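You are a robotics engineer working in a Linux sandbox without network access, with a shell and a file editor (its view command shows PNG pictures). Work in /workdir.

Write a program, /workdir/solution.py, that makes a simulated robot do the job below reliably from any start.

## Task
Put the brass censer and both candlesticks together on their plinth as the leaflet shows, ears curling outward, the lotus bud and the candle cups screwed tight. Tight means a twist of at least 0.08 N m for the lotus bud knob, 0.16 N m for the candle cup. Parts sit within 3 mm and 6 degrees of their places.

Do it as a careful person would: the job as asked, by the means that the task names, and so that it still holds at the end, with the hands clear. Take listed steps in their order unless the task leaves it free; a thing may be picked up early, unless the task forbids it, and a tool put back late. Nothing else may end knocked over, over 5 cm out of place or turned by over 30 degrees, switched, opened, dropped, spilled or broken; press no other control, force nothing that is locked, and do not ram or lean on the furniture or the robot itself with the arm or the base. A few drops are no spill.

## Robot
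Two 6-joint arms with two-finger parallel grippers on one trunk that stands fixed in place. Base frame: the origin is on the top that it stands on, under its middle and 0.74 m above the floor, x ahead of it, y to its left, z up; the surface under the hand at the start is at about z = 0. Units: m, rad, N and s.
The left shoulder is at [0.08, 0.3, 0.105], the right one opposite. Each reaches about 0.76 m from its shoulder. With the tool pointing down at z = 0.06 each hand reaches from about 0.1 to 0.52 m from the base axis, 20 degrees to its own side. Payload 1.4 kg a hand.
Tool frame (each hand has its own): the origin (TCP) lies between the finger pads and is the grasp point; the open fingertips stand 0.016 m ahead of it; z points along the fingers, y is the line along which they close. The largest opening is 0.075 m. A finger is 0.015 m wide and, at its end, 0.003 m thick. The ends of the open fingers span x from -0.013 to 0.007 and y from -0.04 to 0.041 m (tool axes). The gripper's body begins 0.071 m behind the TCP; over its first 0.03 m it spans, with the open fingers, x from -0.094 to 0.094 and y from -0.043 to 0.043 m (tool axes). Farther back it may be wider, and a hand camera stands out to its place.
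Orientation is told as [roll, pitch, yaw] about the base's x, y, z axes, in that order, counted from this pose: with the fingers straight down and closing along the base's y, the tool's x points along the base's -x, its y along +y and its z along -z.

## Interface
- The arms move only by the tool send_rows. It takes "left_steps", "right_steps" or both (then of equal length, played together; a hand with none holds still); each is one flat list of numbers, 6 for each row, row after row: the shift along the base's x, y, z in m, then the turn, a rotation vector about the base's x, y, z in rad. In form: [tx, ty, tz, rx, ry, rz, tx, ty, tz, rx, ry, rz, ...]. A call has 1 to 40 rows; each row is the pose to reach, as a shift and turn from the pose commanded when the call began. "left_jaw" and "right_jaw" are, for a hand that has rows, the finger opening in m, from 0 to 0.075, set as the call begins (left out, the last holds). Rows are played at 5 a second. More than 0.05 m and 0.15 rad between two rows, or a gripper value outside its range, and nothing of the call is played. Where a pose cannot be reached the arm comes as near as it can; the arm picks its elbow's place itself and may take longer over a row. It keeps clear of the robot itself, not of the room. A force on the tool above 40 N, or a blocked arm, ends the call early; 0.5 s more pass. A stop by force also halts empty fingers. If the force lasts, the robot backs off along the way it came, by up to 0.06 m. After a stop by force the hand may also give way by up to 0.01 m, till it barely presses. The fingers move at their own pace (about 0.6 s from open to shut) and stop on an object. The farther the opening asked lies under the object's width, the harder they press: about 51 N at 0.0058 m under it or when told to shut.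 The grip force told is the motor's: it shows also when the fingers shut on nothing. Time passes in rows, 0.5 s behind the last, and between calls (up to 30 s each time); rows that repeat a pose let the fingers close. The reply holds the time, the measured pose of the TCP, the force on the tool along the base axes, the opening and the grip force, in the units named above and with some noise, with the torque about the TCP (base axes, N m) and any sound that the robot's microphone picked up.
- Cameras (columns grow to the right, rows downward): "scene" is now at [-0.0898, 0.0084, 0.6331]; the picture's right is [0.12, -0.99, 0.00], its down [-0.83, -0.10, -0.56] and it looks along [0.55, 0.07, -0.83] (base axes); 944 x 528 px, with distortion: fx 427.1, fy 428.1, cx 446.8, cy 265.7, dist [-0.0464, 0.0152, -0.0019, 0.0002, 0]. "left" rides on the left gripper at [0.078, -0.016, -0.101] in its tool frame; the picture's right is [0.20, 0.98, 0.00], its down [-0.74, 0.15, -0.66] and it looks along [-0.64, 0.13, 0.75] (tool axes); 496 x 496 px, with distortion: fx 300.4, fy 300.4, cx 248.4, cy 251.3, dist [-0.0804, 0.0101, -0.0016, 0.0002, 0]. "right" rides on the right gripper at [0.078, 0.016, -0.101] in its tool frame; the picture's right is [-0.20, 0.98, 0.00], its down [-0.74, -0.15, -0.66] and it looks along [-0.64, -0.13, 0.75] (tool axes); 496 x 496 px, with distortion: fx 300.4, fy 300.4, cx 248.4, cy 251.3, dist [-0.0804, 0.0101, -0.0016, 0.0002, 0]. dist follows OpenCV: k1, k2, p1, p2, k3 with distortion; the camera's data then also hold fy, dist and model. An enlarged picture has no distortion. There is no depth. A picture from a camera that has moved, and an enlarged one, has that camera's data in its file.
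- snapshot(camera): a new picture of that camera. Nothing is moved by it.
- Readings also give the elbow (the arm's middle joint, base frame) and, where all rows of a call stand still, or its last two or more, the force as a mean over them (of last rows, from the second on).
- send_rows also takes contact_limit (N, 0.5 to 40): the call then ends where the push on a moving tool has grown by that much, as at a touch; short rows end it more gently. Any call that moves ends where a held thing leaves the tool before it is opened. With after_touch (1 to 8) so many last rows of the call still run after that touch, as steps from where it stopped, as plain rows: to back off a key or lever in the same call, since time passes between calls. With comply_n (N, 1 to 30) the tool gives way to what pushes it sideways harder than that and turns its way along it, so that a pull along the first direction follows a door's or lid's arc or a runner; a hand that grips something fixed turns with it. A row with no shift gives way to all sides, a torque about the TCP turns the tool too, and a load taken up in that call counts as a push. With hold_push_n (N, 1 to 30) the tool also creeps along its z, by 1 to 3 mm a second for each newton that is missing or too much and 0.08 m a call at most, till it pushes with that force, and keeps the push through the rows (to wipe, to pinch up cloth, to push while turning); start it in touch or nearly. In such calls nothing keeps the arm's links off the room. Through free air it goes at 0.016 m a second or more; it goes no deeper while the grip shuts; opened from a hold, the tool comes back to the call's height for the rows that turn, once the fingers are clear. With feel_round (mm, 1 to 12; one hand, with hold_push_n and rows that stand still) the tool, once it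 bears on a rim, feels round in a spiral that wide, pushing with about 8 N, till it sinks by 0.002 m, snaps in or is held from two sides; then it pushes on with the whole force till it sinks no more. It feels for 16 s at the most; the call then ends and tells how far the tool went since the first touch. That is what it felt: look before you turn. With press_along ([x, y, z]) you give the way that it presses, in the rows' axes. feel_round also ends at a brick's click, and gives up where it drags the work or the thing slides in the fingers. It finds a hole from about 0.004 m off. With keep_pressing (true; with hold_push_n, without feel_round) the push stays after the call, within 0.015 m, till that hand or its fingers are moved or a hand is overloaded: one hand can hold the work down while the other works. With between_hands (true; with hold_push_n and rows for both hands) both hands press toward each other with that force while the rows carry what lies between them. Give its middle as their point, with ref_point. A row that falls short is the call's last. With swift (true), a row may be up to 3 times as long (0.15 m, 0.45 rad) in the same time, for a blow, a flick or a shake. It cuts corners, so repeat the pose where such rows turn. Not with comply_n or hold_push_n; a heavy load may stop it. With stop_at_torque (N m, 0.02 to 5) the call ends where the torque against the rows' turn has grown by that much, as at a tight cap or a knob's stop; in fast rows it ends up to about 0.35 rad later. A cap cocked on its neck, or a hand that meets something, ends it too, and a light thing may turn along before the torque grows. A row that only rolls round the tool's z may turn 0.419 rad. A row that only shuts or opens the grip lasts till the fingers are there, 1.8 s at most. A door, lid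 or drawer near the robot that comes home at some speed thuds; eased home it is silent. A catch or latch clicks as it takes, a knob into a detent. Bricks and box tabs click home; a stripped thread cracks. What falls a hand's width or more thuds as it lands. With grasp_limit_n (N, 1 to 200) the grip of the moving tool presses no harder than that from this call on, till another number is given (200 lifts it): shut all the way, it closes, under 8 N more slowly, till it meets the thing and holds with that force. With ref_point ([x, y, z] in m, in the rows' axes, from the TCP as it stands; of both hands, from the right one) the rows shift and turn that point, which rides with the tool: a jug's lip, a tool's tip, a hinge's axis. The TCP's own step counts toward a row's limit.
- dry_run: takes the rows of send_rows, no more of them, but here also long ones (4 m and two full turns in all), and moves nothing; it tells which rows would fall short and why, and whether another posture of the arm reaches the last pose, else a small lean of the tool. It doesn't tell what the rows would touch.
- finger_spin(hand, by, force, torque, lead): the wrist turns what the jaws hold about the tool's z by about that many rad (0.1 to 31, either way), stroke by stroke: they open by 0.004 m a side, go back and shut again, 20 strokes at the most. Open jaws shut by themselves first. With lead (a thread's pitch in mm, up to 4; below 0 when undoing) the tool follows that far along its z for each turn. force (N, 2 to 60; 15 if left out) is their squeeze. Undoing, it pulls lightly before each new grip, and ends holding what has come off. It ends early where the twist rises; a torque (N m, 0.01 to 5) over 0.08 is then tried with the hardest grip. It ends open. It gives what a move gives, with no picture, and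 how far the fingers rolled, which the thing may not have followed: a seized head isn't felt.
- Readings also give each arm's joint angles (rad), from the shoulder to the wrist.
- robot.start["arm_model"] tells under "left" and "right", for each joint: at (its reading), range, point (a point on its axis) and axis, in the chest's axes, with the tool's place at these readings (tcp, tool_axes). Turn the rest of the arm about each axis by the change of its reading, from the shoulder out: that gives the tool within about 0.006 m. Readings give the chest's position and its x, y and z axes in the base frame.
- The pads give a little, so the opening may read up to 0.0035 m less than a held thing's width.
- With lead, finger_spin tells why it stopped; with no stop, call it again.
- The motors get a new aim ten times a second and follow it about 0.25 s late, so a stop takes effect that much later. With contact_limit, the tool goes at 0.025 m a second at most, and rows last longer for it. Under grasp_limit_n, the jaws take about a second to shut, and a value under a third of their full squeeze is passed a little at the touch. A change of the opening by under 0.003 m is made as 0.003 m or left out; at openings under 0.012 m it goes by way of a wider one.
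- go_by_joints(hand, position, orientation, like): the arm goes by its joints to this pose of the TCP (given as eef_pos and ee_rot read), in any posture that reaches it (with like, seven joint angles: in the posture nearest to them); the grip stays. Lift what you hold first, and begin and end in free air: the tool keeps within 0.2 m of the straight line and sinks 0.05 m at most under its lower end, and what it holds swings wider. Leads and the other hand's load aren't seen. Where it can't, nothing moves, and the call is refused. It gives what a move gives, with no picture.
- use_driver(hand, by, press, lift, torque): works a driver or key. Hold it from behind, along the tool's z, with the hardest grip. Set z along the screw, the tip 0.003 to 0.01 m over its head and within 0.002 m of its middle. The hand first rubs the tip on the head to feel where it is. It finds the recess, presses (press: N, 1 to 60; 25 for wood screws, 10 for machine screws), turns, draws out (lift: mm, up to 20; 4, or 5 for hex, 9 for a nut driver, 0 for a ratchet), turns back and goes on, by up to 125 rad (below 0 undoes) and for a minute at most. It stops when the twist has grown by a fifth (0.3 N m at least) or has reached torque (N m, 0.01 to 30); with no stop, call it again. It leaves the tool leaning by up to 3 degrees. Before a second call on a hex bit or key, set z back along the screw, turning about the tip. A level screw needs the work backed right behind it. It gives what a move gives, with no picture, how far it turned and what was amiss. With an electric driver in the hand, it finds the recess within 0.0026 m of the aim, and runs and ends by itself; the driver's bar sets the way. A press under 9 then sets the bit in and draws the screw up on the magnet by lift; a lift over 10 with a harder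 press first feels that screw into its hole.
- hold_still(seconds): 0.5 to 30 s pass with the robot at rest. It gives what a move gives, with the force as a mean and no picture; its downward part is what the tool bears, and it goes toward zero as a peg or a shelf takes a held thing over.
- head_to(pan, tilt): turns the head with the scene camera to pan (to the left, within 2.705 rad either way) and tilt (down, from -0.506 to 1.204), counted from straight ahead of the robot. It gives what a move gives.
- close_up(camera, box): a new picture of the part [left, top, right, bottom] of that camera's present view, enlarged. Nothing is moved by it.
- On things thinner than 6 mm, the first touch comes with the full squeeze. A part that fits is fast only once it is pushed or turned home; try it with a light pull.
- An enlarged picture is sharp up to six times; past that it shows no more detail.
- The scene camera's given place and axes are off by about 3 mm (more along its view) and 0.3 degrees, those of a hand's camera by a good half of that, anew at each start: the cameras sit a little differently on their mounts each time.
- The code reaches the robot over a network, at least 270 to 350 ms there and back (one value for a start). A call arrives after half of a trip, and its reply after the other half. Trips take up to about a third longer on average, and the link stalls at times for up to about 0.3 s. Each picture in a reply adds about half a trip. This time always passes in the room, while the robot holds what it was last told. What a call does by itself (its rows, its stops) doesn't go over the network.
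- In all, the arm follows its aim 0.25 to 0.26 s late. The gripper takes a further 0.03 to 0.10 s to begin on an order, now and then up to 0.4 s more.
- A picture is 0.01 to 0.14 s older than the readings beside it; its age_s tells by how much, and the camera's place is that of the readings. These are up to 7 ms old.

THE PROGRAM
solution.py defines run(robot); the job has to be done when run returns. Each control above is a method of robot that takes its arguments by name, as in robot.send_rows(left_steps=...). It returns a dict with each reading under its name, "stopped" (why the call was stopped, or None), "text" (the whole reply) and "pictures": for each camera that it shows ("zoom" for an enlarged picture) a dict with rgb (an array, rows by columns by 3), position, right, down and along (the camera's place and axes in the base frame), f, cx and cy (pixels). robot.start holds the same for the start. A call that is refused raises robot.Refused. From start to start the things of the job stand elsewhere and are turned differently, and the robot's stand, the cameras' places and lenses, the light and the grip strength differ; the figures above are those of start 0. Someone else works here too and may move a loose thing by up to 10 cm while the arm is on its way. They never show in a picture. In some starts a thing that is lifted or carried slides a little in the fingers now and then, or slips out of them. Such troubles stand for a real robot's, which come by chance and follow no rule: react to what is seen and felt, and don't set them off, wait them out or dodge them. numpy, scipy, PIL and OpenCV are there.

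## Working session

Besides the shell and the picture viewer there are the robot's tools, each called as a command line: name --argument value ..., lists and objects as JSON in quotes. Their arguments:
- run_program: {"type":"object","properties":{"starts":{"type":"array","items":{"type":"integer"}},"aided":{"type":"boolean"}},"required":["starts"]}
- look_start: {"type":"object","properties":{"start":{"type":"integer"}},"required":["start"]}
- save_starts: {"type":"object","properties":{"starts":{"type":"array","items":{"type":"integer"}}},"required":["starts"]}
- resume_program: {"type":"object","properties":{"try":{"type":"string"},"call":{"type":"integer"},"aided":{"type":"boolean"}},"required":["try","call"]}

Start 0 reads:
clock: 0.0
left_eef_pos: [0.3972, 0.2971, 0.1263]
left_ee_rot: [0.0, 0.014, 0.0]
left_wrist_force: [0.4, -0.6, -0.6]
left_moment: [-0.02, -0.05, -0.02]
left_width: 0.075
left_gripper_force: 0.0
left_joint angles: [0.007, 0.443, 0.0, 1.278, 1.435, 1.569, 0.009]
left_elbow: [0.1931, 0.2989, 0.343]
right_eef_pos: [0.3932, -0.2968, 0.1269]
right_ee_rot: [0.005, 0.026, -0.003]
right_wrist_force: [0.1, -0.1, -0.1]
right_moment: [0.01, -0.02, 0.02]
right_width: 0.075
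right_gripper_force: 0.1
right_joint angles: [0.007, 0.438, 0.0, 1.285, 1.443, 1.566, 0.009]
right_elbow: [0.1923, -0.299, 0.3439]
chest position: [0.0, -0.0001, 0.1051]
chest axes: [[1.0, 0.0, 0.0], [0.0, 1.0, 0.0], [0.0, 0.0, 1.0]]
head pan, tilt: [0.119, 0.981]
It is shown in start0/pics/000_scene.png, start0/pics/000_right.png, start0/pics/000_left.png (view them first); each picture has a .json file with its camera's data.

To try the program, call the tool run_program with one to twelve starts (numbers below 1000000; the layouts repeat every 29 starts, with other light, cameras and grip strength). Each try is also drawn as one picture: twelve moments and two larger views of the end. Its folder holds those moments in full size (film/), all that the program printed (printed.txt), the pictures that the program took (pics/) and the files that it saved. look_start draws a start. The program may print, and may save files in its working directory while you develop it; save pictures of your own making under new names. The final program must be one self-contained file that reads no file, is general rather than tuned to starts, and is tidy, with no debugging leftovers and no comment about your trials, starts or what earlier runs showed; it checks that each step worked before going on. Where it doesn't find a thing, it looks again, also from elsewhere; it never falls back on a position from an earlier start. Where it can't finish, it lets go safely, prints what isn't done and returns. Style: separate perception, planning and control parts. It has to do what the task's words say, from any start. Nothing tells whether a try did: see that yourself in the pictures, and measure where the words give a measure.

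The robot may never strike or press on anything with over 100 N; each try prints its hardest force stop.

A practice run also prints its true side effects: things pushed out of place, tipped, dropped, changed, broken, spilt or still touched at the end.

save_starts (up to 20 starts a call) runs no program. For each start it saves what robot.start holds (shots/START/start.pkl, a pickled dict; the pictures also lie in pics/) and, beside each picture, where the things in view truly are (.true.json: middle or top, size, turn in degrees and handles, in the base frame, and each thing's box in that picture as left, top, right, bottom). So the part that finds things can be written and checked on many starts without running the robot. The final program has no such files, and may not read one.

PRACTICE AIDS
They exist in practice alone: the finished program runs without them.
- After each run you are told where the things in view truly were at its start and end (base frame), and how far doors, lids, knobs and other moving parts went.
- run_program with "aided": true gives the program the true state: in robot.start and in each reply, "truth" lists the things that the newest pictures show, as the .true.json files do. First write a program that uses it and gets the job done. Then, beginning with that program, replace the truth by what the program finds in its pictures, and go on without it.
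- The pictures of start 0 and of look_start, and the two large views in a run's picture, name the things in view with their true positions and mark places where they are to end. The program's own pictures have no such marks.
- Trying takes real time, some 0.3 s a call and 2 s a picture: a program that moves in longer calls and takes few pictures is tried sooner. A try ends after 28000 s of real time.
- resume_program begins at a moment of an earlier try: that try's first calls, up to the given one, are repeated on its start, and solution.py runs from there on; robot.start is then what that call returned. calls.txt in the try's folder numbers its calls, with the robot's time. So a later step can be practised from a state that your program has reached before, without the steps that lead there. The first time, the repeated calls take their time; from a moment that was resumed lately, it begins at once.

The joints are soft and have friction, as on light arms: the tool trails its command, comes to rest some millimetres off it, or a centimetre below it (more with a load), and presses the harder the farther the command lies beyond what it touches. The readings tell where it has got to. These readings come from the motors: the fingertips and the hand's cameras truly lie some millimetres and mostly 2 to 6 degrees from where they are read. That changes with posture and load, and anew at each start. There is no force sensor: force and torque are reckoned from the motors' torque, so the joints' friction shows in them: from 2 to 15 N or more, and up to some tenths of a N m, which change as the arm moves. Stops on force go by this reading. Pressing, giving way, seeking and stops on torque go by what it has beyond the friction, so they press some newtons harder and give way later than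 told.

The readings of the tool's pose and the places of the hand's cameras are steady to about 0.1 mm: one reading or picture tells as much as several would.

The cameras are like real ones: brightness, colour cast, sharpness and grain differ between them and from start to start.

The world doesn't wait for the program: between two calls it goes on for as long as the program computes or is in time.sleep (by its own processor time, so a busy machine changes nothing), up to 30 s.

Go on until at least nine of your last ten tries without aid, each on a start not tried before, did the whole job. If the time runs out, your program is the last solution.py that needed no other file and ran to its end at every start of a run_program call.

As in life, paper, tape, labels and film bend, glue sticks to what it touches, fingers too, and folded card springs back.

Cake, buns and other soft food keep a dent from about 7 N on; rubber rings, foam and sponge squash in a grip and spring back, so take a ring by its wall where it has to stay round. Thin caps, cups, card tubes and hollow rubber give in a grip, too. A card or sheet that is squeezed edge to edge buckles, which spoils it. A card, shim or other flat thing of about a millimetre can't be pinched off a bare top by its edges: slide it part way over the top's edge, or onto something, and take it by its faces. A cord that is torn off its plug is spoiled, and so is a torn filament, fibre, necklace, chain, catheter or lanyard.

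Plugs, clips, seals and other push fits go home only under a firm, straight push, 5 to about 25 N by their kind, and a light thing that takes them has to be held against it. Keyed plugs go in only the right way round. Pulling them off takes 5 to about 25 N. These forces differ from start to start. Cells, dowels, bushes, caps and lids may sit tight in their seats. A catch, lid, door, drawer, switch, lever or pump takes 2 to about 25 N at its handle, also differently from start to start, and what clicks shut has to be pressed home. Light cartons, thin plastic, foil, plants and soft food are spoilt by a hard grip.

```bash
cd /workdir; ls -laR . | head -50; cat start0/pics/*.json; nproc; free -g; python3 -V; pip list 2>/dev/null
```

```text
.:
total 16
drwxr-xr-x  4 agent agent 4096 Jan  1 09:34 .
drwxr-xr-x 22 root  root  4096 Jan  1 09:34 ..
drwxr-xr-x  2 agent agent 4096 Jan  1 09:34 pics
drwxr-xr-x  3 agent agent 4096 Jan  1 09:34 start0

./pics:
total 8
drwxr-xr-x 2 agent agent 4096 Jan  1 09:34 .
drwxr-xr-x 4 agent agent 4096 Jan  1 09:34 ..

./start0:
total 12
drwxr-xr-x 3 agent agent 4096 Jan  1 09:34 .
drwxr-xr-x 4 agent agent 4096 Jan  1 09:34 ..
drwxr-xr-x 2 agent agent 4096 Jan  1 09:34 pics

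./start0/pics:
total 1288
drwxr-xr-x 2 agent agent   4096 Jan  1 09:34 .
drwxr-xr-x 3 agent agent   4096 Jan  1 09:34 ..
-rw-r--r-- 1 agent agent    276 Jan  1  1970 000_left.json
-rw-r--r-- 1 agent agent 322146 Jan  1  1970 000_left.png
-rw-r--r-- 1 agent agent    280 Jan  1  1970 000_right.json
-rw-r--r-- 1 agent agent 326608 Jan  1  1970 000_right.png
-rw-r--r-- 1 agent agent    278 Jan  1  1970 000_scene.json
-rw-r--r-- 1 agent agent 646745 Jan  1  1970 000_scene.png
{"position": [0.3212, 0.2815, 0.2292], "right": [-0.2036, 0.979, 0.0003], "down": [0.7466, 0.1551, 0.6469], "along": [0.6332, 0.1319, -0.7627], "f": 300.4, "cx": 248.4, "cy": 251.3, "fy": 300.4, "dist": [-0.0804, 0.0101, -0.0016, 0.0002, 0], "model": "radial", "age_s": 0.044}{"position": [0.3181, -0.2813, 0.2304], "right": [0.2059, 0.9786, -0.0019], "down": [0.7536, -0.1574, 0.6382], "along": [0.6242, -0.1328, -0.7699], "f": 300.4, "cx": 248.4, "cy": 251.3, "fy": 300.4, "dist": [-0.0804, 0.0101, -0.0016, 0.0002, 0], "model": "radial", "age_s": 0.036}{"position": [-0.0898, 0.0084, 0.6331], "right": [0.1187, -0.9929, 0.0], "down": [-0.8256, -0.0987, -0.5556], "along": [0.5517, 0.0659, -0.8314], "f": 427.1, "cx": 446.8, "cy": 265.7, "fy": 428.1, "dist": [-0.0464, 0.0152, -0.0019, 0.0002, 0], "model": "radial", "age_s": 0.024}2
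               total        used        free      shared  buff/cache   available
Mem:               3           0           3           0           0           3
Swap:              0           0           0
Python 3.13.15
```

View /workdir/start0/pics/000_scene.png

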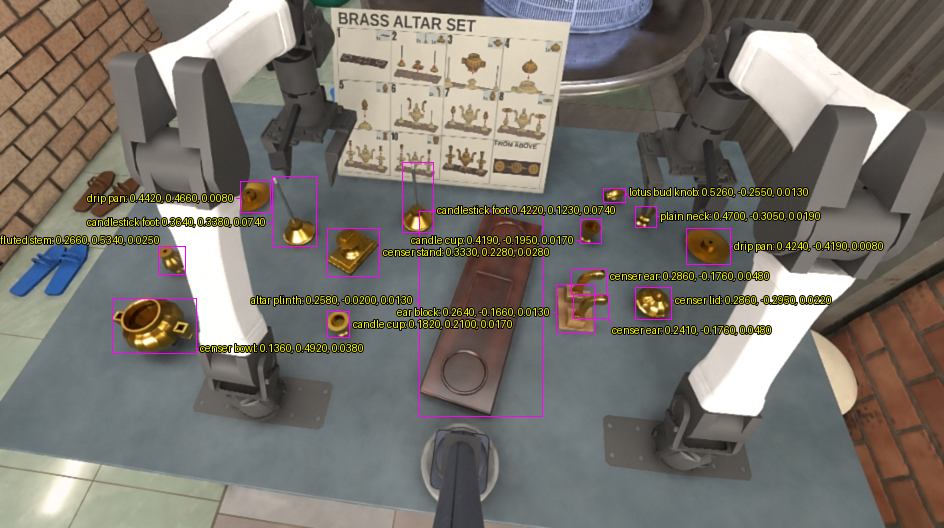

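View /workdir/start0/pics/000_right.png

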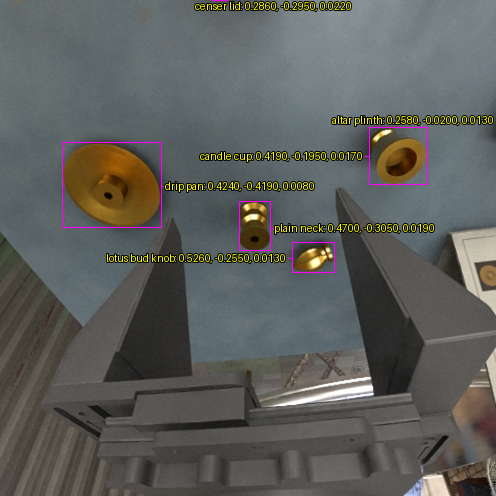

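View /workdir/start0/pics/000_left.png

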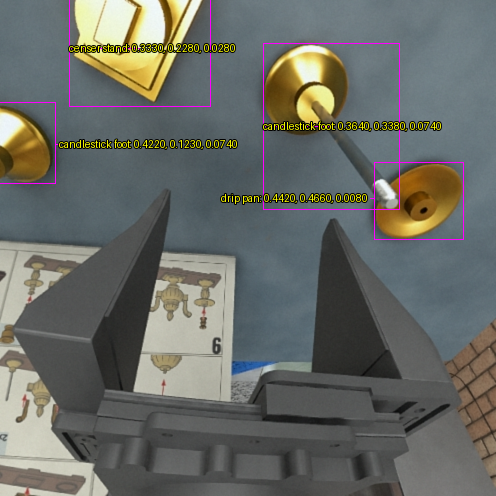

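save_starts --starts '[0,1,2,3,4,5,6,7,8,9,10,11,12,13,14,15,16,17,18,19]'

```text
shots/0: start.pkl, pics/000_scene.true.json, pics/000_right.true.json, pics/000_left.true.json
shots/1: start.pkl, pics/000_scene.true.json, pics/000_right.true.json, pics/000_left.true.json
shots/2: start.pkl, pics/000_scene.true.json, pics/000_right.true.json, pics/000_left.true.json
shots/3: start.pkl, pics/000_scene.true.json, pics/000_right.true.json, pics/000_left.true.json
shots/4: start.pkl, pics/000_scene.true.json, pics/000_right.true.json, pics/000_left.true.json
shots/5: start.pkl, pics/000_scene.true.json, pics/000_right.true.json, pics/000_left.true.json
shots/6: start.pkl, pics/000_scene.true.json, pics/000_right.true.json, pics/000_left.true.json
shots/7: start.pkl, pics/000_scene.true.json, pics/000_right.true.json, pics/000_left.true.json
shots/8: start.pkl, pics/000_scene.true.json, pics/000_right.true.json, pics/000_left.true.json
shots/9: start.pkl, pics/000_scene.true.json, pics/000_right.true.json, pics/000_left.true.json
shots/10: start.pkl, pics/000_scene.true.json, pics/000_right.true.json, pics/000_left.true.json
shots/11: start.pkl, pics/000_scene.true.json, pics/000_right.true.json, pics/000_left.true.json
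shots/12: start.pkl, pics/000_scene.true.json, pics/000_right.true.json, pics/000_left.true.json
shots/13: start.pkl, pics/000_scene.true.json, pics/000_right.true.json, pics/000_left.true.json
shots/14: start.pkl, pics/000_scene.true.json, pics/000_right.true.json, pics/000_left.true.json
shots/15: start.pkl, pics/000_scene.true.json, pics/000_right.true.json, pics/000_left.true.json
shots/16: start.pkl, pics/000_scene.true.json, pics/000_right.true.json, pics/000_left.true.json
shots/17: start.pkl, pics/000_scene.true.json, pics/000_right.true.json, pics/000_left.true.json
shots/18: start.pkl, pics/000_scene.true.json, pics/000_right.true.json, pics/000_left.true.json
shots/19: start.pkl, pics/000_scene.true.json, pics/000_right.true.json, pics/000_left.true.json
```

```bash
cd /workdir; ls -R shots/0; cat shots/0/pics/000_scene.true.json; python3 -c "
import pickle, numpy as np
s=pickle.load(open('shots/0/start.pkl','rb'))
for k,v in s.items():
    if k=='pictures':
        for c,p in v.items():
            print(c,{a:(b if a!='rgb' else b.shape) for a,b in p.items()})
    else: print(k,':',v)
"
```

```text
shots/0:
pics
start.pkl

shots/0/pics:
000_left.json
000_left.png
000_left.true.json
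000_right.json
000_right.png
000_right.true.json
000_scene.json
000_scene.png
000_scene.true.json
{"time_s": 0.0, "things": [{"name": "altar plinth", "centre": [0.258, -0.02, 0.013], "size": [0.36, 0.11, 0.025], "yaw": -12.0, "tilt": 0, "foot_top_z": [0.0, 0.025], "box": [419, 211, 542, 416]}, {"name": "censer stand", "centre": [0.333, 0.228, 0.028], "size": [0.08, 0.056, 0.055], "yaw": -26.0, "tilt": 0, "foot_top_z": [0.0, 0.055], "box": [327, 228, 379, 276]}, {"name": "censer bowl", "centre": [0.136, 0.492, 0.038], "size": [0.123, 0.088, 0.075], "yaw": 87.0, "tilt": 0, "foot_top_z": [0.0, 0.075], "box": [112, 298, 196, 353]}, {"name": "censer ear", "centre": [0.241, -0.176, 0.048], "size": [0.035, 0.01, 0.084], "yaw": -89.0, "tilt": 3, "foot_top_z": [0.005, 0.09], "box": [573, 294, 608, 318]}, {"name": "censer ear", "centre": [0.286, -0.176, 0.048], "size": [0.035, 0.01, 0.084], "yaw": -89.0, "tilt": 3, "foot_top_z": [0.005, 0.09], "box": [571, 269, 606, 294]}, {"name": "censer lid", "centre": [0.286, -0.295, 0.022], "size": [0.057, 0.057, 0.043], "yaw": 179.0, "tilt": 0, "foot_top_z": [0.0, 0.043], "box": [635, 287, 671, 319]}, {"name": "candlestick foot", "centre": [0.364, 0.338, 0.074], "size": [0.058, 0.058, 0.148], "yaw": -110.0, "tilt": 0, "foot_top_z": [0.0, 0.148], "box": [272, 176, 316, 246]}, {"name": "fluted stem", "centre": [0.266, 0.534, 0.025], "size": [0.037, 0.037, 0.05], "yaw": 1.0, "tilt": 0, "foot_top_z": [0.0, 0.05], "box": [158, 246, 185, 274]}, {"name": "drip pan", "centre": [0.442, 0.466, 0.008], "size": [0.08, 0.08, 0.016], "yaw": 101.0, "tilt": 0, "foot_top_z": [0.0, 0.016], "box": [240, 181, 270, 212]}, {"name": "candlestick foot", "centre": [0.422, 0.123, 0.074], "size": [0.058, 0.058, 0.148], "yaw": 23.0, "tilt": 0, "foot_top_z": [0.0, 0.148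], "box": [402, 162, 433, 232]}, {"name": "drip pan", "centre": [0.424, -0.419, 0.008], "size": [0.08, 0.08, 0.016], "yaw": 66.0, "tilt": 0, "foot_top_z": [0.0, 0.016], "box": [686, 228, 730, 264]}, {"name": "plain neck", "centre": [0.47, -0.305, 0.019], "size": [0.025, 0.025, 0.038], "yaw": 178.0, "tilt": 0, "foot_top_z": [0.0, 0.038], "box": [635, 206, 656, 227]}, {"name": "lotus bud knob", "centre": [0.526, -0.255, 0.013], "size": [0.025, 0.025, 0.04], "yaw": 107.0, "tilt": 84, "foot_top_z": [-0.002, 0.027], "box": [603, 188, 625, 202]}, {"name": "candle cup", "centre": [0.182, 0.21, 0.017], "size": [0.034, 0.034, 0.034], "yaw": 177.0, "tilt": 0, "foot_top_z": [0.0, 0.034], "box": [327, 311, 349, 337]}, {"name": "candle cup", "centre": [0.419, -0.195, 0.017], "size": [0.034, 0.034, 0.034], "yaw": -109.0, "tilt": 0, "foot_top_z": [0.0, 0.034], "box": [580, 219, 601, 243]}, {"name": "ear block", "centre": [0.264, -0.166, 0.013], "size": [0.056, 0.075, 0.026], "yaw": -89.0, "tilt": 0, "foot_top_z": [0.0, 0.026], "box": [556, 284, 594, 332]}]}stopped : None
text : clock: 0.0
left_eef_pos: [0.3972, 0.2971, 0.1263]
left_ee_rot: [0.0, 0.014, 0.0]
left_wrist_force: [0.4, -0.6, -0.6]
left_moment: [-0.02, -0.05, -0.02]
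left_width: 0.075
left_gripper_force: 0.0
left_joint angles: [0.007, 0.443, 0.0, 1.278, 1.435, 1.569, 0.009]
left_elbow: [0.1931, 0.2989, 0.343]
right_eef_pos: [0.3932, -0.2968, 0.1269]
right_ee_rot: [0.005, 0.026, -0.003]
right_wrist_force: [0.1, -0.1, -0.1]
right_moment: [0.01, -0.02, 0.02]
right_width: 0.075
right_gripper_force: 0.1
right_joint angles: [0.007, 0.438, 0.0, 1.285, 1.443, 1.566, 0.009]
right_elbow: [0.1923, -0.299, 0.3439]
chest position: [0.0, -0.0001, 0.1051]
chest axes: [[1.0, 0.0, 0.0], [0.0, 1.0, 0.0], [0.0, 0.0, 1.0]]
head pan, tilt: [0.119, 0.981]
clock : 0.0
left_eef_pos : [0.3972, 0.2971, 0.1263]
left_ee_rot : [0.0, 0.014, 0.0]
left_wrist_force : [0.4, -0.6, -0.6]
left_moment : [-0.02, -0.05, -0.02]
left_width : 0.075
left_gripper_force : 0.0
left_joint angles : [0.007, 0.443, 0.0, 1.278, 1.435, 1.569, 0.009]
left_elbow : [0.1931, 0.2989, 0.343]
right_eef_pos : [0.3932, -0.2968, 0.1269]
right_ee_rot : [0.005, 0.026, -0.003]
right_wrist_force : [0.1, -0.1, -0.1]
right_moment : [0.01, -0.02, 0.02]
right_width : 0.075
right_gripper_force : 0.1
right_joint angles : [0.007, 0.438, 0.0, 1.285, 1.443, 1.566, 0.009]
right_elbow : [0.1923, -0.299, 0.3439]
chest position : [0.0, -0.0001, 0.1051]
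chest axes : [[1.0, 0.0, 0.0], [0.0, 1.0, 0.0], [0.0, 0.0, 1.0]]
head pan, tilt : [0.119, 0.981]
scene {'position': array([-0.0898,  0.0084,  0.6331]), 'right': array([ 0.1187, -0.9929,  0.    ]), 'down': array([-0.8256, -0.0987, -0.5556]), 'along': array([ 0.5517,  0.0659, -0.8314]), 'f': 427.1, 'cx': 446.8, 'cy': 265.7, 'fy': 428.1, 'dist': array([-0.0464,  0.0152, -0.0019,  0.0002,  0.    ]), 'model': 'radial', 'age_s': 0.024, 'rgb': (528, 944, 3)}
right {'position': array([ 0.3181, -0.2813,  0.2304]), 'right': array([ 0.2059,  0.9786, -0.0019]), 'down': array([ 0.7536, -0.1574,  0.6382]), 'along': array([ 0.6242, -0.1328, -0.7699]), 'f': 300.4, 'cx': 248.4, 'cy': 251.3, 'fy': 300.4, 'dist': array([-0.0804,  0.0101, -0.0016,  0.0002,  0.    ]), 'model': 'radial', 'age_s': 0.036, 'rgb': (496, 496, 3)}
left {'position': array([0.3212, 0.2815, 0.2292]), 'right': array([-2.036e-01,  9.790e-01,  3.000e-04]), 'down': array([0.7466, 0.1551, 0.6469]), 'along': array([ 0.6332,  0.1319, -0.7627]), 'f': 300.4, 'cx': 248.4, 'cy': 251.3, 'fy': 300.4, 'dist': array([-0.0804,  0.0101, -0.0016,  0.0002,  0.    ]), 'model': 'radial', 'age_s': 0.044, 'rgb': (496, 496, 3)}
arm_model : {'left': {'at': [0.00716, 0.44349, 0.0, 1.27793, 1.43431, 1.56992, 0.00785], 'range': [[-2.58309, 3.01942], [-1.53589, 2.05949], [0.0, 0.0], [0.03491, 3.05433], [-1.53589, 1.53589], [0.03491, 3.10669], [-2.05949, 2.05949]], 'point': [[0.06, 0.3, -0.0409], [0.08, 0.2998, 0.0], [0.08, 0.2998, 0.0], [0.1933, 0.299, 0.2385], [0.4445, 0.2973, 0.261], [0.483, 0.297, 0.1865], [0.443, 0.2973, 0.1517]], 'axis': [[0.0, 0.0, -1.0], [0.0071, 1.0, 0.0], [0.0, 0.0, 0.0], [0.0071, 1.0, 0.0], [0.0071, 1.0, 0.0], [0.9999, -0.0071, -0.0142], [0.0142, 0.0008, 0.9999]], 'slides': [False, False, False, False, False, False, False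], 'tcp': [0.3971, 0.2971, 0.0214], 'tool_axes': [[-0.9999, -0.0008, 0.0142], [-0.0008, 1.0, -0.0008], [-0.0142, -0.0008, -0.9999]]}, 'right': {'at': [0.00611, 0.43825, 0.0, 1.28526, 1.44339, 1.56626, 0.00908], 'range': [[-2.58309, 3.01942], [-1.53589, 2.05949], [0.0, 0.0], [0.03491, 3.05433], [-1.53589, 1.53589], [0.03491, 3.10669], [-2.05949, 2.05949]], 'point': [[0.06, -0.3, -0.0409], [0.08, -0.2999, 0.0], [0.08, -0.2999, 0.0], [0.192, -0.2992, 0.2391], [0.4433, -0.2976, 0.2611], [0.4809, -0.2974, 0.1861], [0.4405, -0.2975, 0.1518]], 'axis': [[0.0, 0.0, 1.0], [-0.0061, 1.0, 0.0], [0.0, 0.0, 0.0], [-0.0061, 1.0, 0.0], [-0.0061, 1.0, 0.0], [-0.9997, -0.0061, 0.0254], [-0.0254, 0.0044, -0.9997]], 'slides': [False, False, False, False, False, False, False], 'tcp': [0.3932, -0.2968, 0.022], 'tool_axes': [[-0.9997, 0.0029, 0.0254], [0.003, 1.0, 0.0044], [-0.0254, 0.0044, -0.9997]]}}
```

```bash
cd /workdir; python3 -c "
import cv2, numpy as np
for j in range(0,20,4):
    ims=[cv2.imread(f'shots/{i}/pics/000_scene.png') for i in range(j,j+4)]
    cv2.imwrite(f'/tmp/m{j}.png', np.vstack([np.hstack(ims[:2]),np.hstack(ims[2:])]))
"
```

```text
(no output)
```

View /tmp/m0.png

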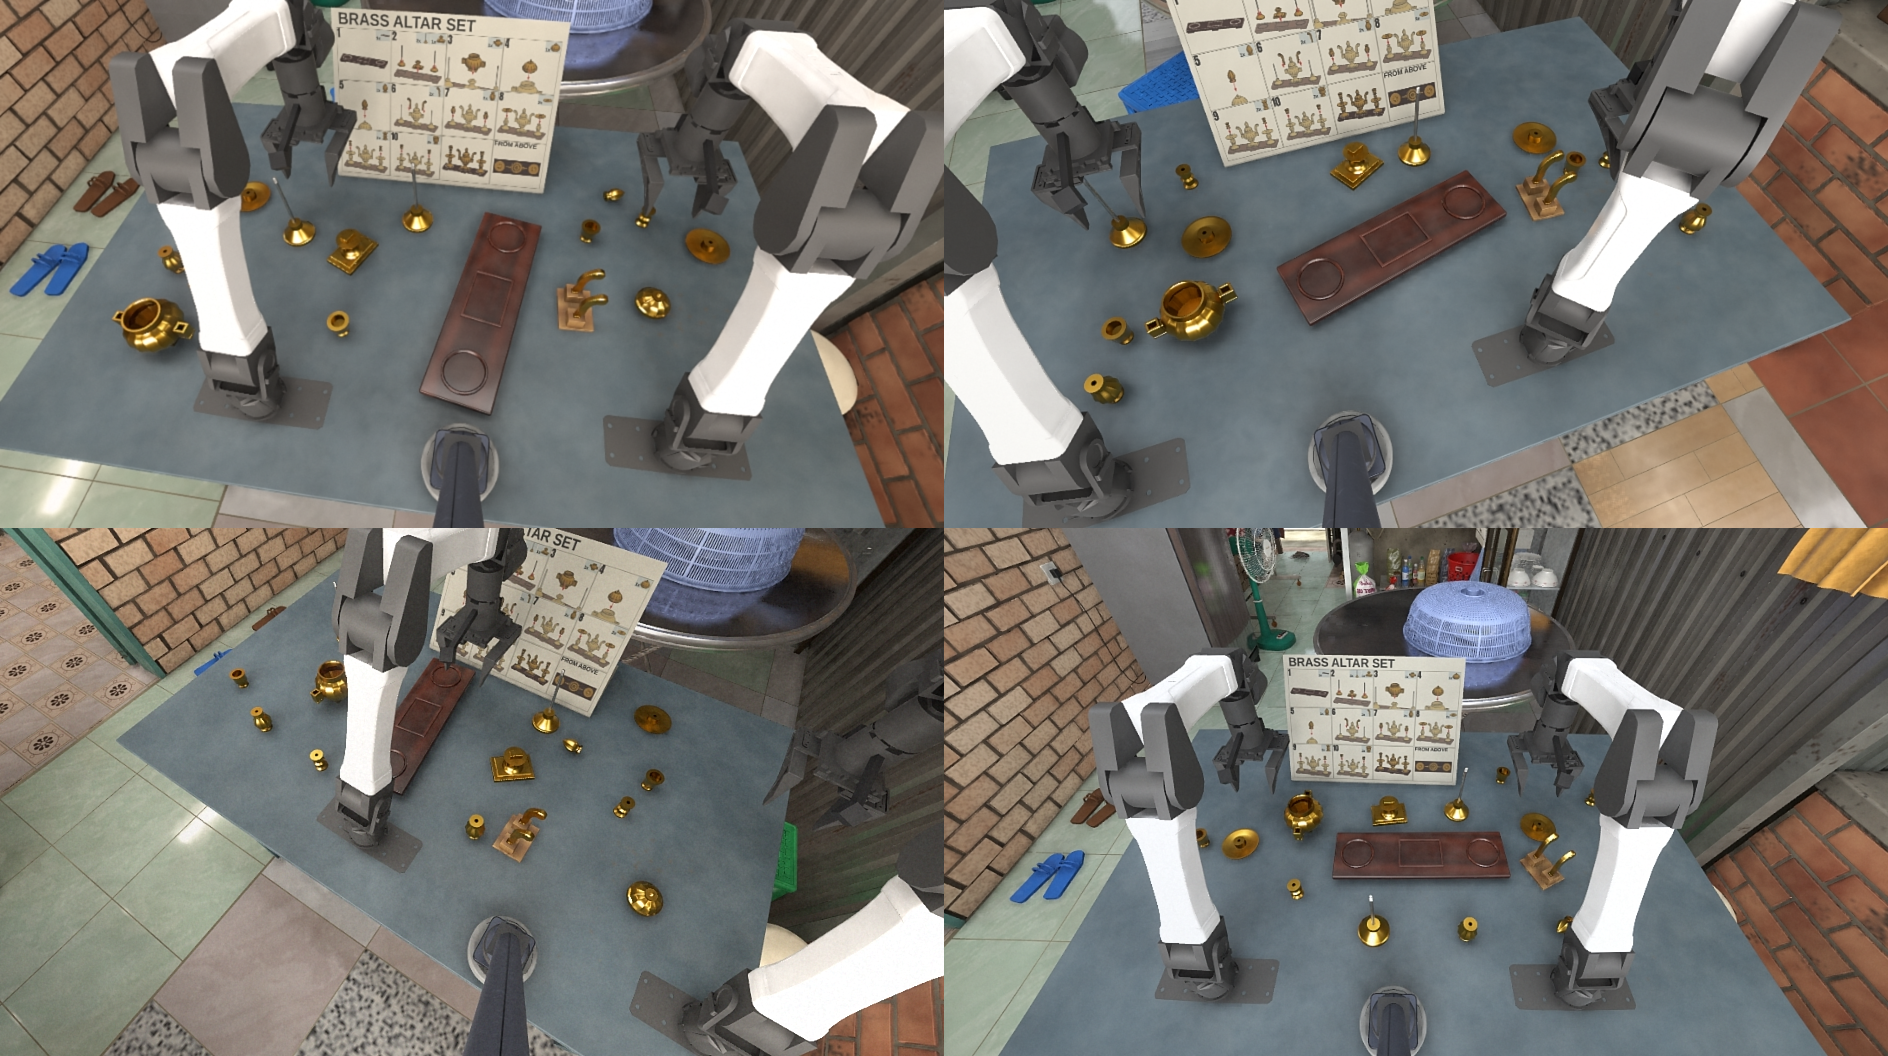

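View /tmp/m4.png

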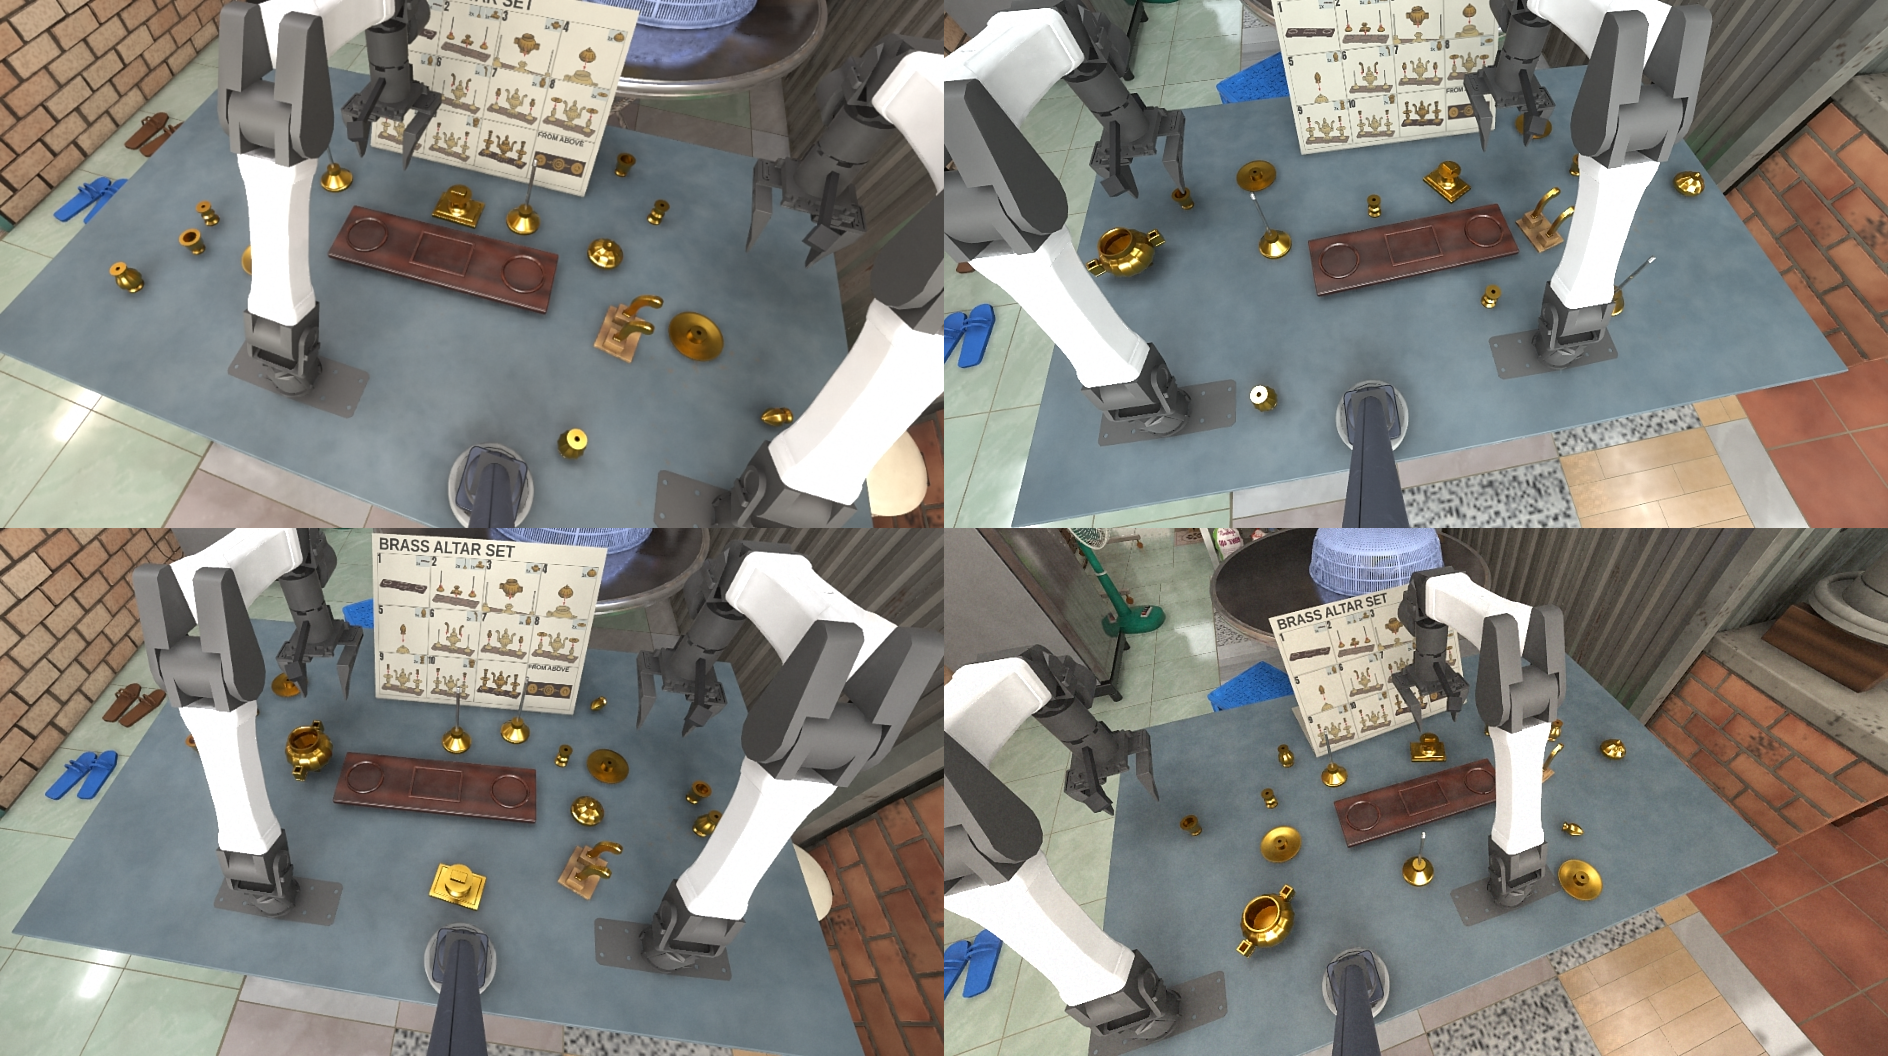

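save_starts --starts '[20,21,22,23,24,25,26,27,28]'

```text
shots/20: start.pkl, pics/000_scene.true.json, pics/000_right.true.json, pics/000_left.true.json
shots/21: start.pkl, pics/000_scene.true.json, pics/000_right.true.json, pics/000_left.true.json
shots/22: start.pkl, pics/000_scene.true.json, pics/000_right.true.json, pics/000_left.true.json
shots/23: start.pkl, pics/000_scene.true.json, pics/000_right.true.json, pics/000_left.true.json
shots/24: start.pkl, pics/000_scene.true.json, pics/000_right.true.json, pics/000_left.true.json
shots/25: start.pkl, pics/000_scene.true.json, pics/000_right.true.json, pics/000_left.true.json
shots/26: start.pkl, pics/000_scene.true.json, pics/000_right.true.json, pics/000_left.true.json
shots/27: start.pkl, pics/000_scene.true.json, pics/000_right.true.json, pics/000_left.true.json
shots/28: start.pkl, pics/000_scene.true.json, pics/000_right.true.json, pics/000_left.true.json
```

```bash
cd /workdir; cat > solution.py <<'EOF'
import numpy as np, cv2, pickle
def run(robot):
    r = robot.snapshot(camera="scene")
    print(r.keys())
    print(r.get("truth"))
    x0,y0,x1,y1 = 328,5,578,200
    k=0
    for box in [(325,0,580,200),(330,25,450,135),(440,25,575,140),(330,90,455,190),(445,90,570,198)]:
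        r = robot.close_up(camera="scene", box=list(box))
        print(r["text"], {a:(b if a!='rgb' else b.shape) for a,b in r["pictures"]["zoom"].items()})
    print([m for m in dir(robot) if not m.startswith('_')])
EOF

```

```text
(no output)
```

run_program --starts '[0]' --aided true

```text
start 0: the program ran to its end; ended at 3 s after 6 calls; force stops 0; side effects: none; picture: runs/003_start0/film.png
truly, at the start (base frame, m): altar plinth middle [0.258, -0.02, 0.013], turned -12.0 degrees; censer stand middle [0.333, 0.228, 0.028], turned -26.0 degrees; censer bowl middle [0.136, 0.492, 0.038], turned 87.0 degrees; censer ear middle [0.241, -0.176, 0.048], turned -89.0 degrees; censer ear middle [0.286, -0.176, 0.048], turned -89.0 degrees; censer lid middle [0.286, -0.295, 0.022], turned 179.0 degrees; candlestick foot middle [0.364, 0.338, 0.074], turned -110.0 degrees; fluted stem middle [0.266, 0.534, 0.025], turned 1.0 degrees; drip pan middle [0.442, 0.466, 0.008], turned 101.0 degrees; candlestick foot middle [0.422, 0.123, 0.074], turned 23.0 degrees; drip pan middle [0.424, -0.419, 0.008], turned 66.0 degrees; plain neck middle [0.47, -0.305, 0.019], turned 178.0 degrees; lotus bud knob middle [0.526, -0.255, 0.013], turned 107.0 degrees; candle cup middle [0.182, 0.21, 0.017], turned 177.0 degrees; candle cup middle [0.419, -0.195, 0.017], turned -109.0 degrees; ear block middle [0.264, -0.166, 0.013], turned -89.0 degrees
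truly, at the end (base frame, m): altar plinth middle [0.258, -0.02, 0.013], turned -12.0 degrees; censer stand middle [0.333, 0.228, 0.028], turned -26.0 degrees; censer bowl middle [0.136, 0.492, 0.038], turned 87.0 degrees; censer ear middle [0.241, -0.176, 0.048], turned -89.0 degrees; censer ear middle [0.286, -0.176, 0.048], turned -89.0 degrees; censer lid middle [0.286, -0.295, 0.022], turned 179.0 degrees; candlestick foot middle [0.364, 0.338, 0.074], turned -110.0 degrees; fluted stem middle [0.266, 0.534, 0.025], turned 1.0 degrees; drip pan middle [0.442, 0.466, 0.008], turned 101.0 degrees; candlestick foot middle [0.422, 0.123, 0.074], turned 23.0 degrees; drip pan middle [0.424, -0.419, 0.008], turned 66.0 degrees; plain neck middle [0.47, -0.305, 0.019], turned 178.0 degrees; lotus bud knob middle [0.526, -0.255, 0.013], turned 107.0 degrees; candle cup middle [0.182, 0.21, 0.017], turned 177.0 degrees; candle cup middle [0.419, -0.195, 0.017], turned -109.0 degrees; ear block middle [0.264, -0.166, 0.013], turned -89.0 degrees
123, 0.074], 'size': [0.058, 0.058, 0.148], 'yaw': 23.0, 'tilt': 0, 'foot_top_z': [0.0, 0.148]}, {'name': 'drip pan', 'centre': [0.424, -0.419, 0.008], 'size': [0.08, 0.08, 0.016], 'yaw': 66.0, 'tilt': 0, 'foot_top_z': [0.0, 0.016]}, {'name': 'plain neck', 'centre': [0.47, -0.305, 0.019], 'size': [0.025, 0.025, 0.038], 'yaw': 178.0, 'tilt': 0, 'foot_top_z': [0.0, 0.038]}, {'name': 'lotus bud knob', 'centre': [0.526, -0.255, 0.013], 'size': [0.025, 0.025, 0.04], 'yaw': 107.0, 'tilt': 84, 'foot_top_z': [-0.002, 0.027]}, {'name': 'candle cup', 'centre': [0.182, 0.21, 0.017], 'size': [0.034, 0.034, 0.034], 'yaw': 177.0, 'tilt': 0, 'foot_top_z': [0.0, 0.034]}, {'name': 'candle cup', 'centre': [0.419, -0.195, 0.017], 'size': [0.034, 0.034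, 0.034], 'yaw': -109.0, 'tilt': 0, 'foot_top_z': [0.0, 0.034]}, {'name': 'ear block', 'centre': [0.264, -0.166, 0.013], 'size': [0.056, 0.075, 0.026], 'yaw': -89.0, 'tilt': 0, 'foot_top_z': [0.0, 0.026]}]
2.57 times; it has an f, cx and cy of its own {'position': array([-0.0898,  0.0084,  0.6331]), 'right': array([ 0.1187, -0.9929,  0.    ]), 'down': array([-0.8256, -0.0987, -0.5556]), 'along': array([ 0.5517,  0.0659, -0.8314]), 'f': 1097.1, 'cx': 457.0, 'cy': 691.4, 'age_s': 0.048, 'rgb': (523, 944, 3)}
4.65 times; it has an f, cx and cy of its own {'position': array([-0.0898,  0.0084,  0.6331]), 'right': array([ 0.1187, -0.9929,  0.    ]), 'down': array([-0.8256, -0.0987, -0.5556]), 'along': array([ 0.5517,  0.0659, -0.8314]), 'f': 1985.5, 'cx': 739.9, 'cy': 1130.8, 'age_s': 0.04, 'rgb': (523, 944, 3)}
4.45 times; it has an f, cx and cy of its own {'position': array([-0.0898,  0.0084,  0.6331]), 'right': array([ 0.1187, -0.9929,  0.    ]), 'down': array([-0.8256, -0.0987, -0.5556]), 'along': array([ 0.5517,  0.0659, -0.8314]), 'f': 1898.5, 'cx': 198.2, 'cy': 1081.7, 'age_s': 0.041, 'rgb': (523, 944, 3)}
5.17 times; it has an f, cx and cy of its own {'position': array([-0.0898,  0.0084,  0.6331]), 'right': array([ 0.1187, -0.9929,  0.    ]), 'down': array([-0.8256, -0.0987, -0.5556]), 'along': array([ 0.5517,  0.0659, -0.8314]), 'f': 2208.4, 'cx': 755.6, 'cy': 913.6, 'age_s': 0.043, 'rgb': (523, 944, 3)}
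4.79 times; it has an f, cx and cy of its own {'position': array([-0.0898,  0.0084,  0.6331]), 'right': array([ 0.1187, -0.9929,  0.    ]), 'down': array([-0.8256, -0.0987, -0.5556]), 'along': array([ 0.5517,  0.0659, -0.8314]), 'f': 2047.5, 'cx': 178.3, 'cy': 847.0, 'age_s': 0.041, 'rgb': (523, 944, 3)}
['Refused', 'start']
```

```bash
cd /workdir; ls -R runs/003_start0; cat runs/003_start0/calls.txt; head -c 1500 runs/003_start0/printed.txt
```

```text
runs/003_start0:
calls.txt
film
film.png
pics
printed.txt
solution.py

runs/003_start0/film:
00_0s.png
01_0s.png
02_0s.png
03_0s.png
04_0s.png
05_0s.png
06_0s.png
07_0s.png
08_0s.png
09_3s.png
10_3s.png
11_3s.png

runs/003_start0/pics:
000_left.json
000_left.png
000_right.json
000_right.png
000_scene.json
000_scene.png
001_scene.json
001_scene.png
002_zoom.json
002_zoom.png
003_zoom.json
003_zoom.png
004_zoom.json
004_zoom.png
005_zoom.json
005_zoom.png
006_zoom.json
006_zoom.png
1 0.2 s snapshot
2 0.7 s close_up
3 1.1 s close_up
4 1.6 s close_up
5 2.1 s close_up
6 2.6 s close_up
dict_keys(['stopped', 'text', 'taken', 'truth', 'pictures'])
[{'name': 'altar plinth', 'centre': [0.258, -0.02, 0.013], 'size': [0.36, 0.11, 0.025], 'yaw': -12.0, 'tilt': 0, 'foot_top_z': [0.0, 0.025]}, {'name': 'censer stand', 'centre': [0.333, 0.228, 0.028], 'size': [0.08, 0.056, 0.055], 'yaw': -26.0, 'tilt': 0, 'foot_top_z': [0.0, 0.055]}, {'name': 'censer bowl', 'centre': [0.136, 0.492, 0.038], 'size': [0.123, 0.088, 0.075], 'yaw': 87.0, 'tilt': 0, 'foot_top_z': [0.0, 0.075]}, {'name': 'censer ear', 'centre': [0.241, -0.176, 0.048], 'size': [0.035, 0.01, 0.084], 'yaw': -89.0, 'tilt': 3, 'foot_top_z': [0.005, 0.09]}, {'name': 'censer ear', 'centre': [0.286, -0.176, 0.048], 'size': [0.035, 0.01, 0.084], 'yaw': -89.0, 'tilt': 3, 'foot_top_z':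 [0.005, 0.09]}, {'name': 'censer lid', 'centre': [0.286, -0.295, 0.022], 'size': [0.057, 0.057, 0.043], 'yaw': 179.0, 'tilt': 0, 'foot_top_z': [0.0, 0.043]}, {'name': 'candlestick foot', 'centre': [0.364, 0.338, 0.074], 'size': [0.058, 0.058, 0.148], 'yaw': -110.0, 'tilt': 0, 'foot_top_z': [0.0, 0.148]}, {'name': 'fluted stem', 'centre': [0.266, 0.534, 0.025], 'size': [0.037, 0.037, 0.05], 'yaw': 1.0, 'tilt': 0, 'foot_top_z': [0.0, 0.05]}, {'name': 'drip pan', 'centre': [0.442, 0.466, 0.008], 'size': [0.08, 0.08, 0.016], 'yaw': 101.0, 'tilt': 0, 'foot_top_z': [0.0, 0.016]}, {'name': 'candlestick foot', 'centre': [0.422, 0.123, 0.074], 'size': [0.058, 0.058, 0.148], 'yaw': 23.0, 'tilt': 0, 'foot_top_z': [0.0, 0.148]}, {'name': 'drip pan'
```

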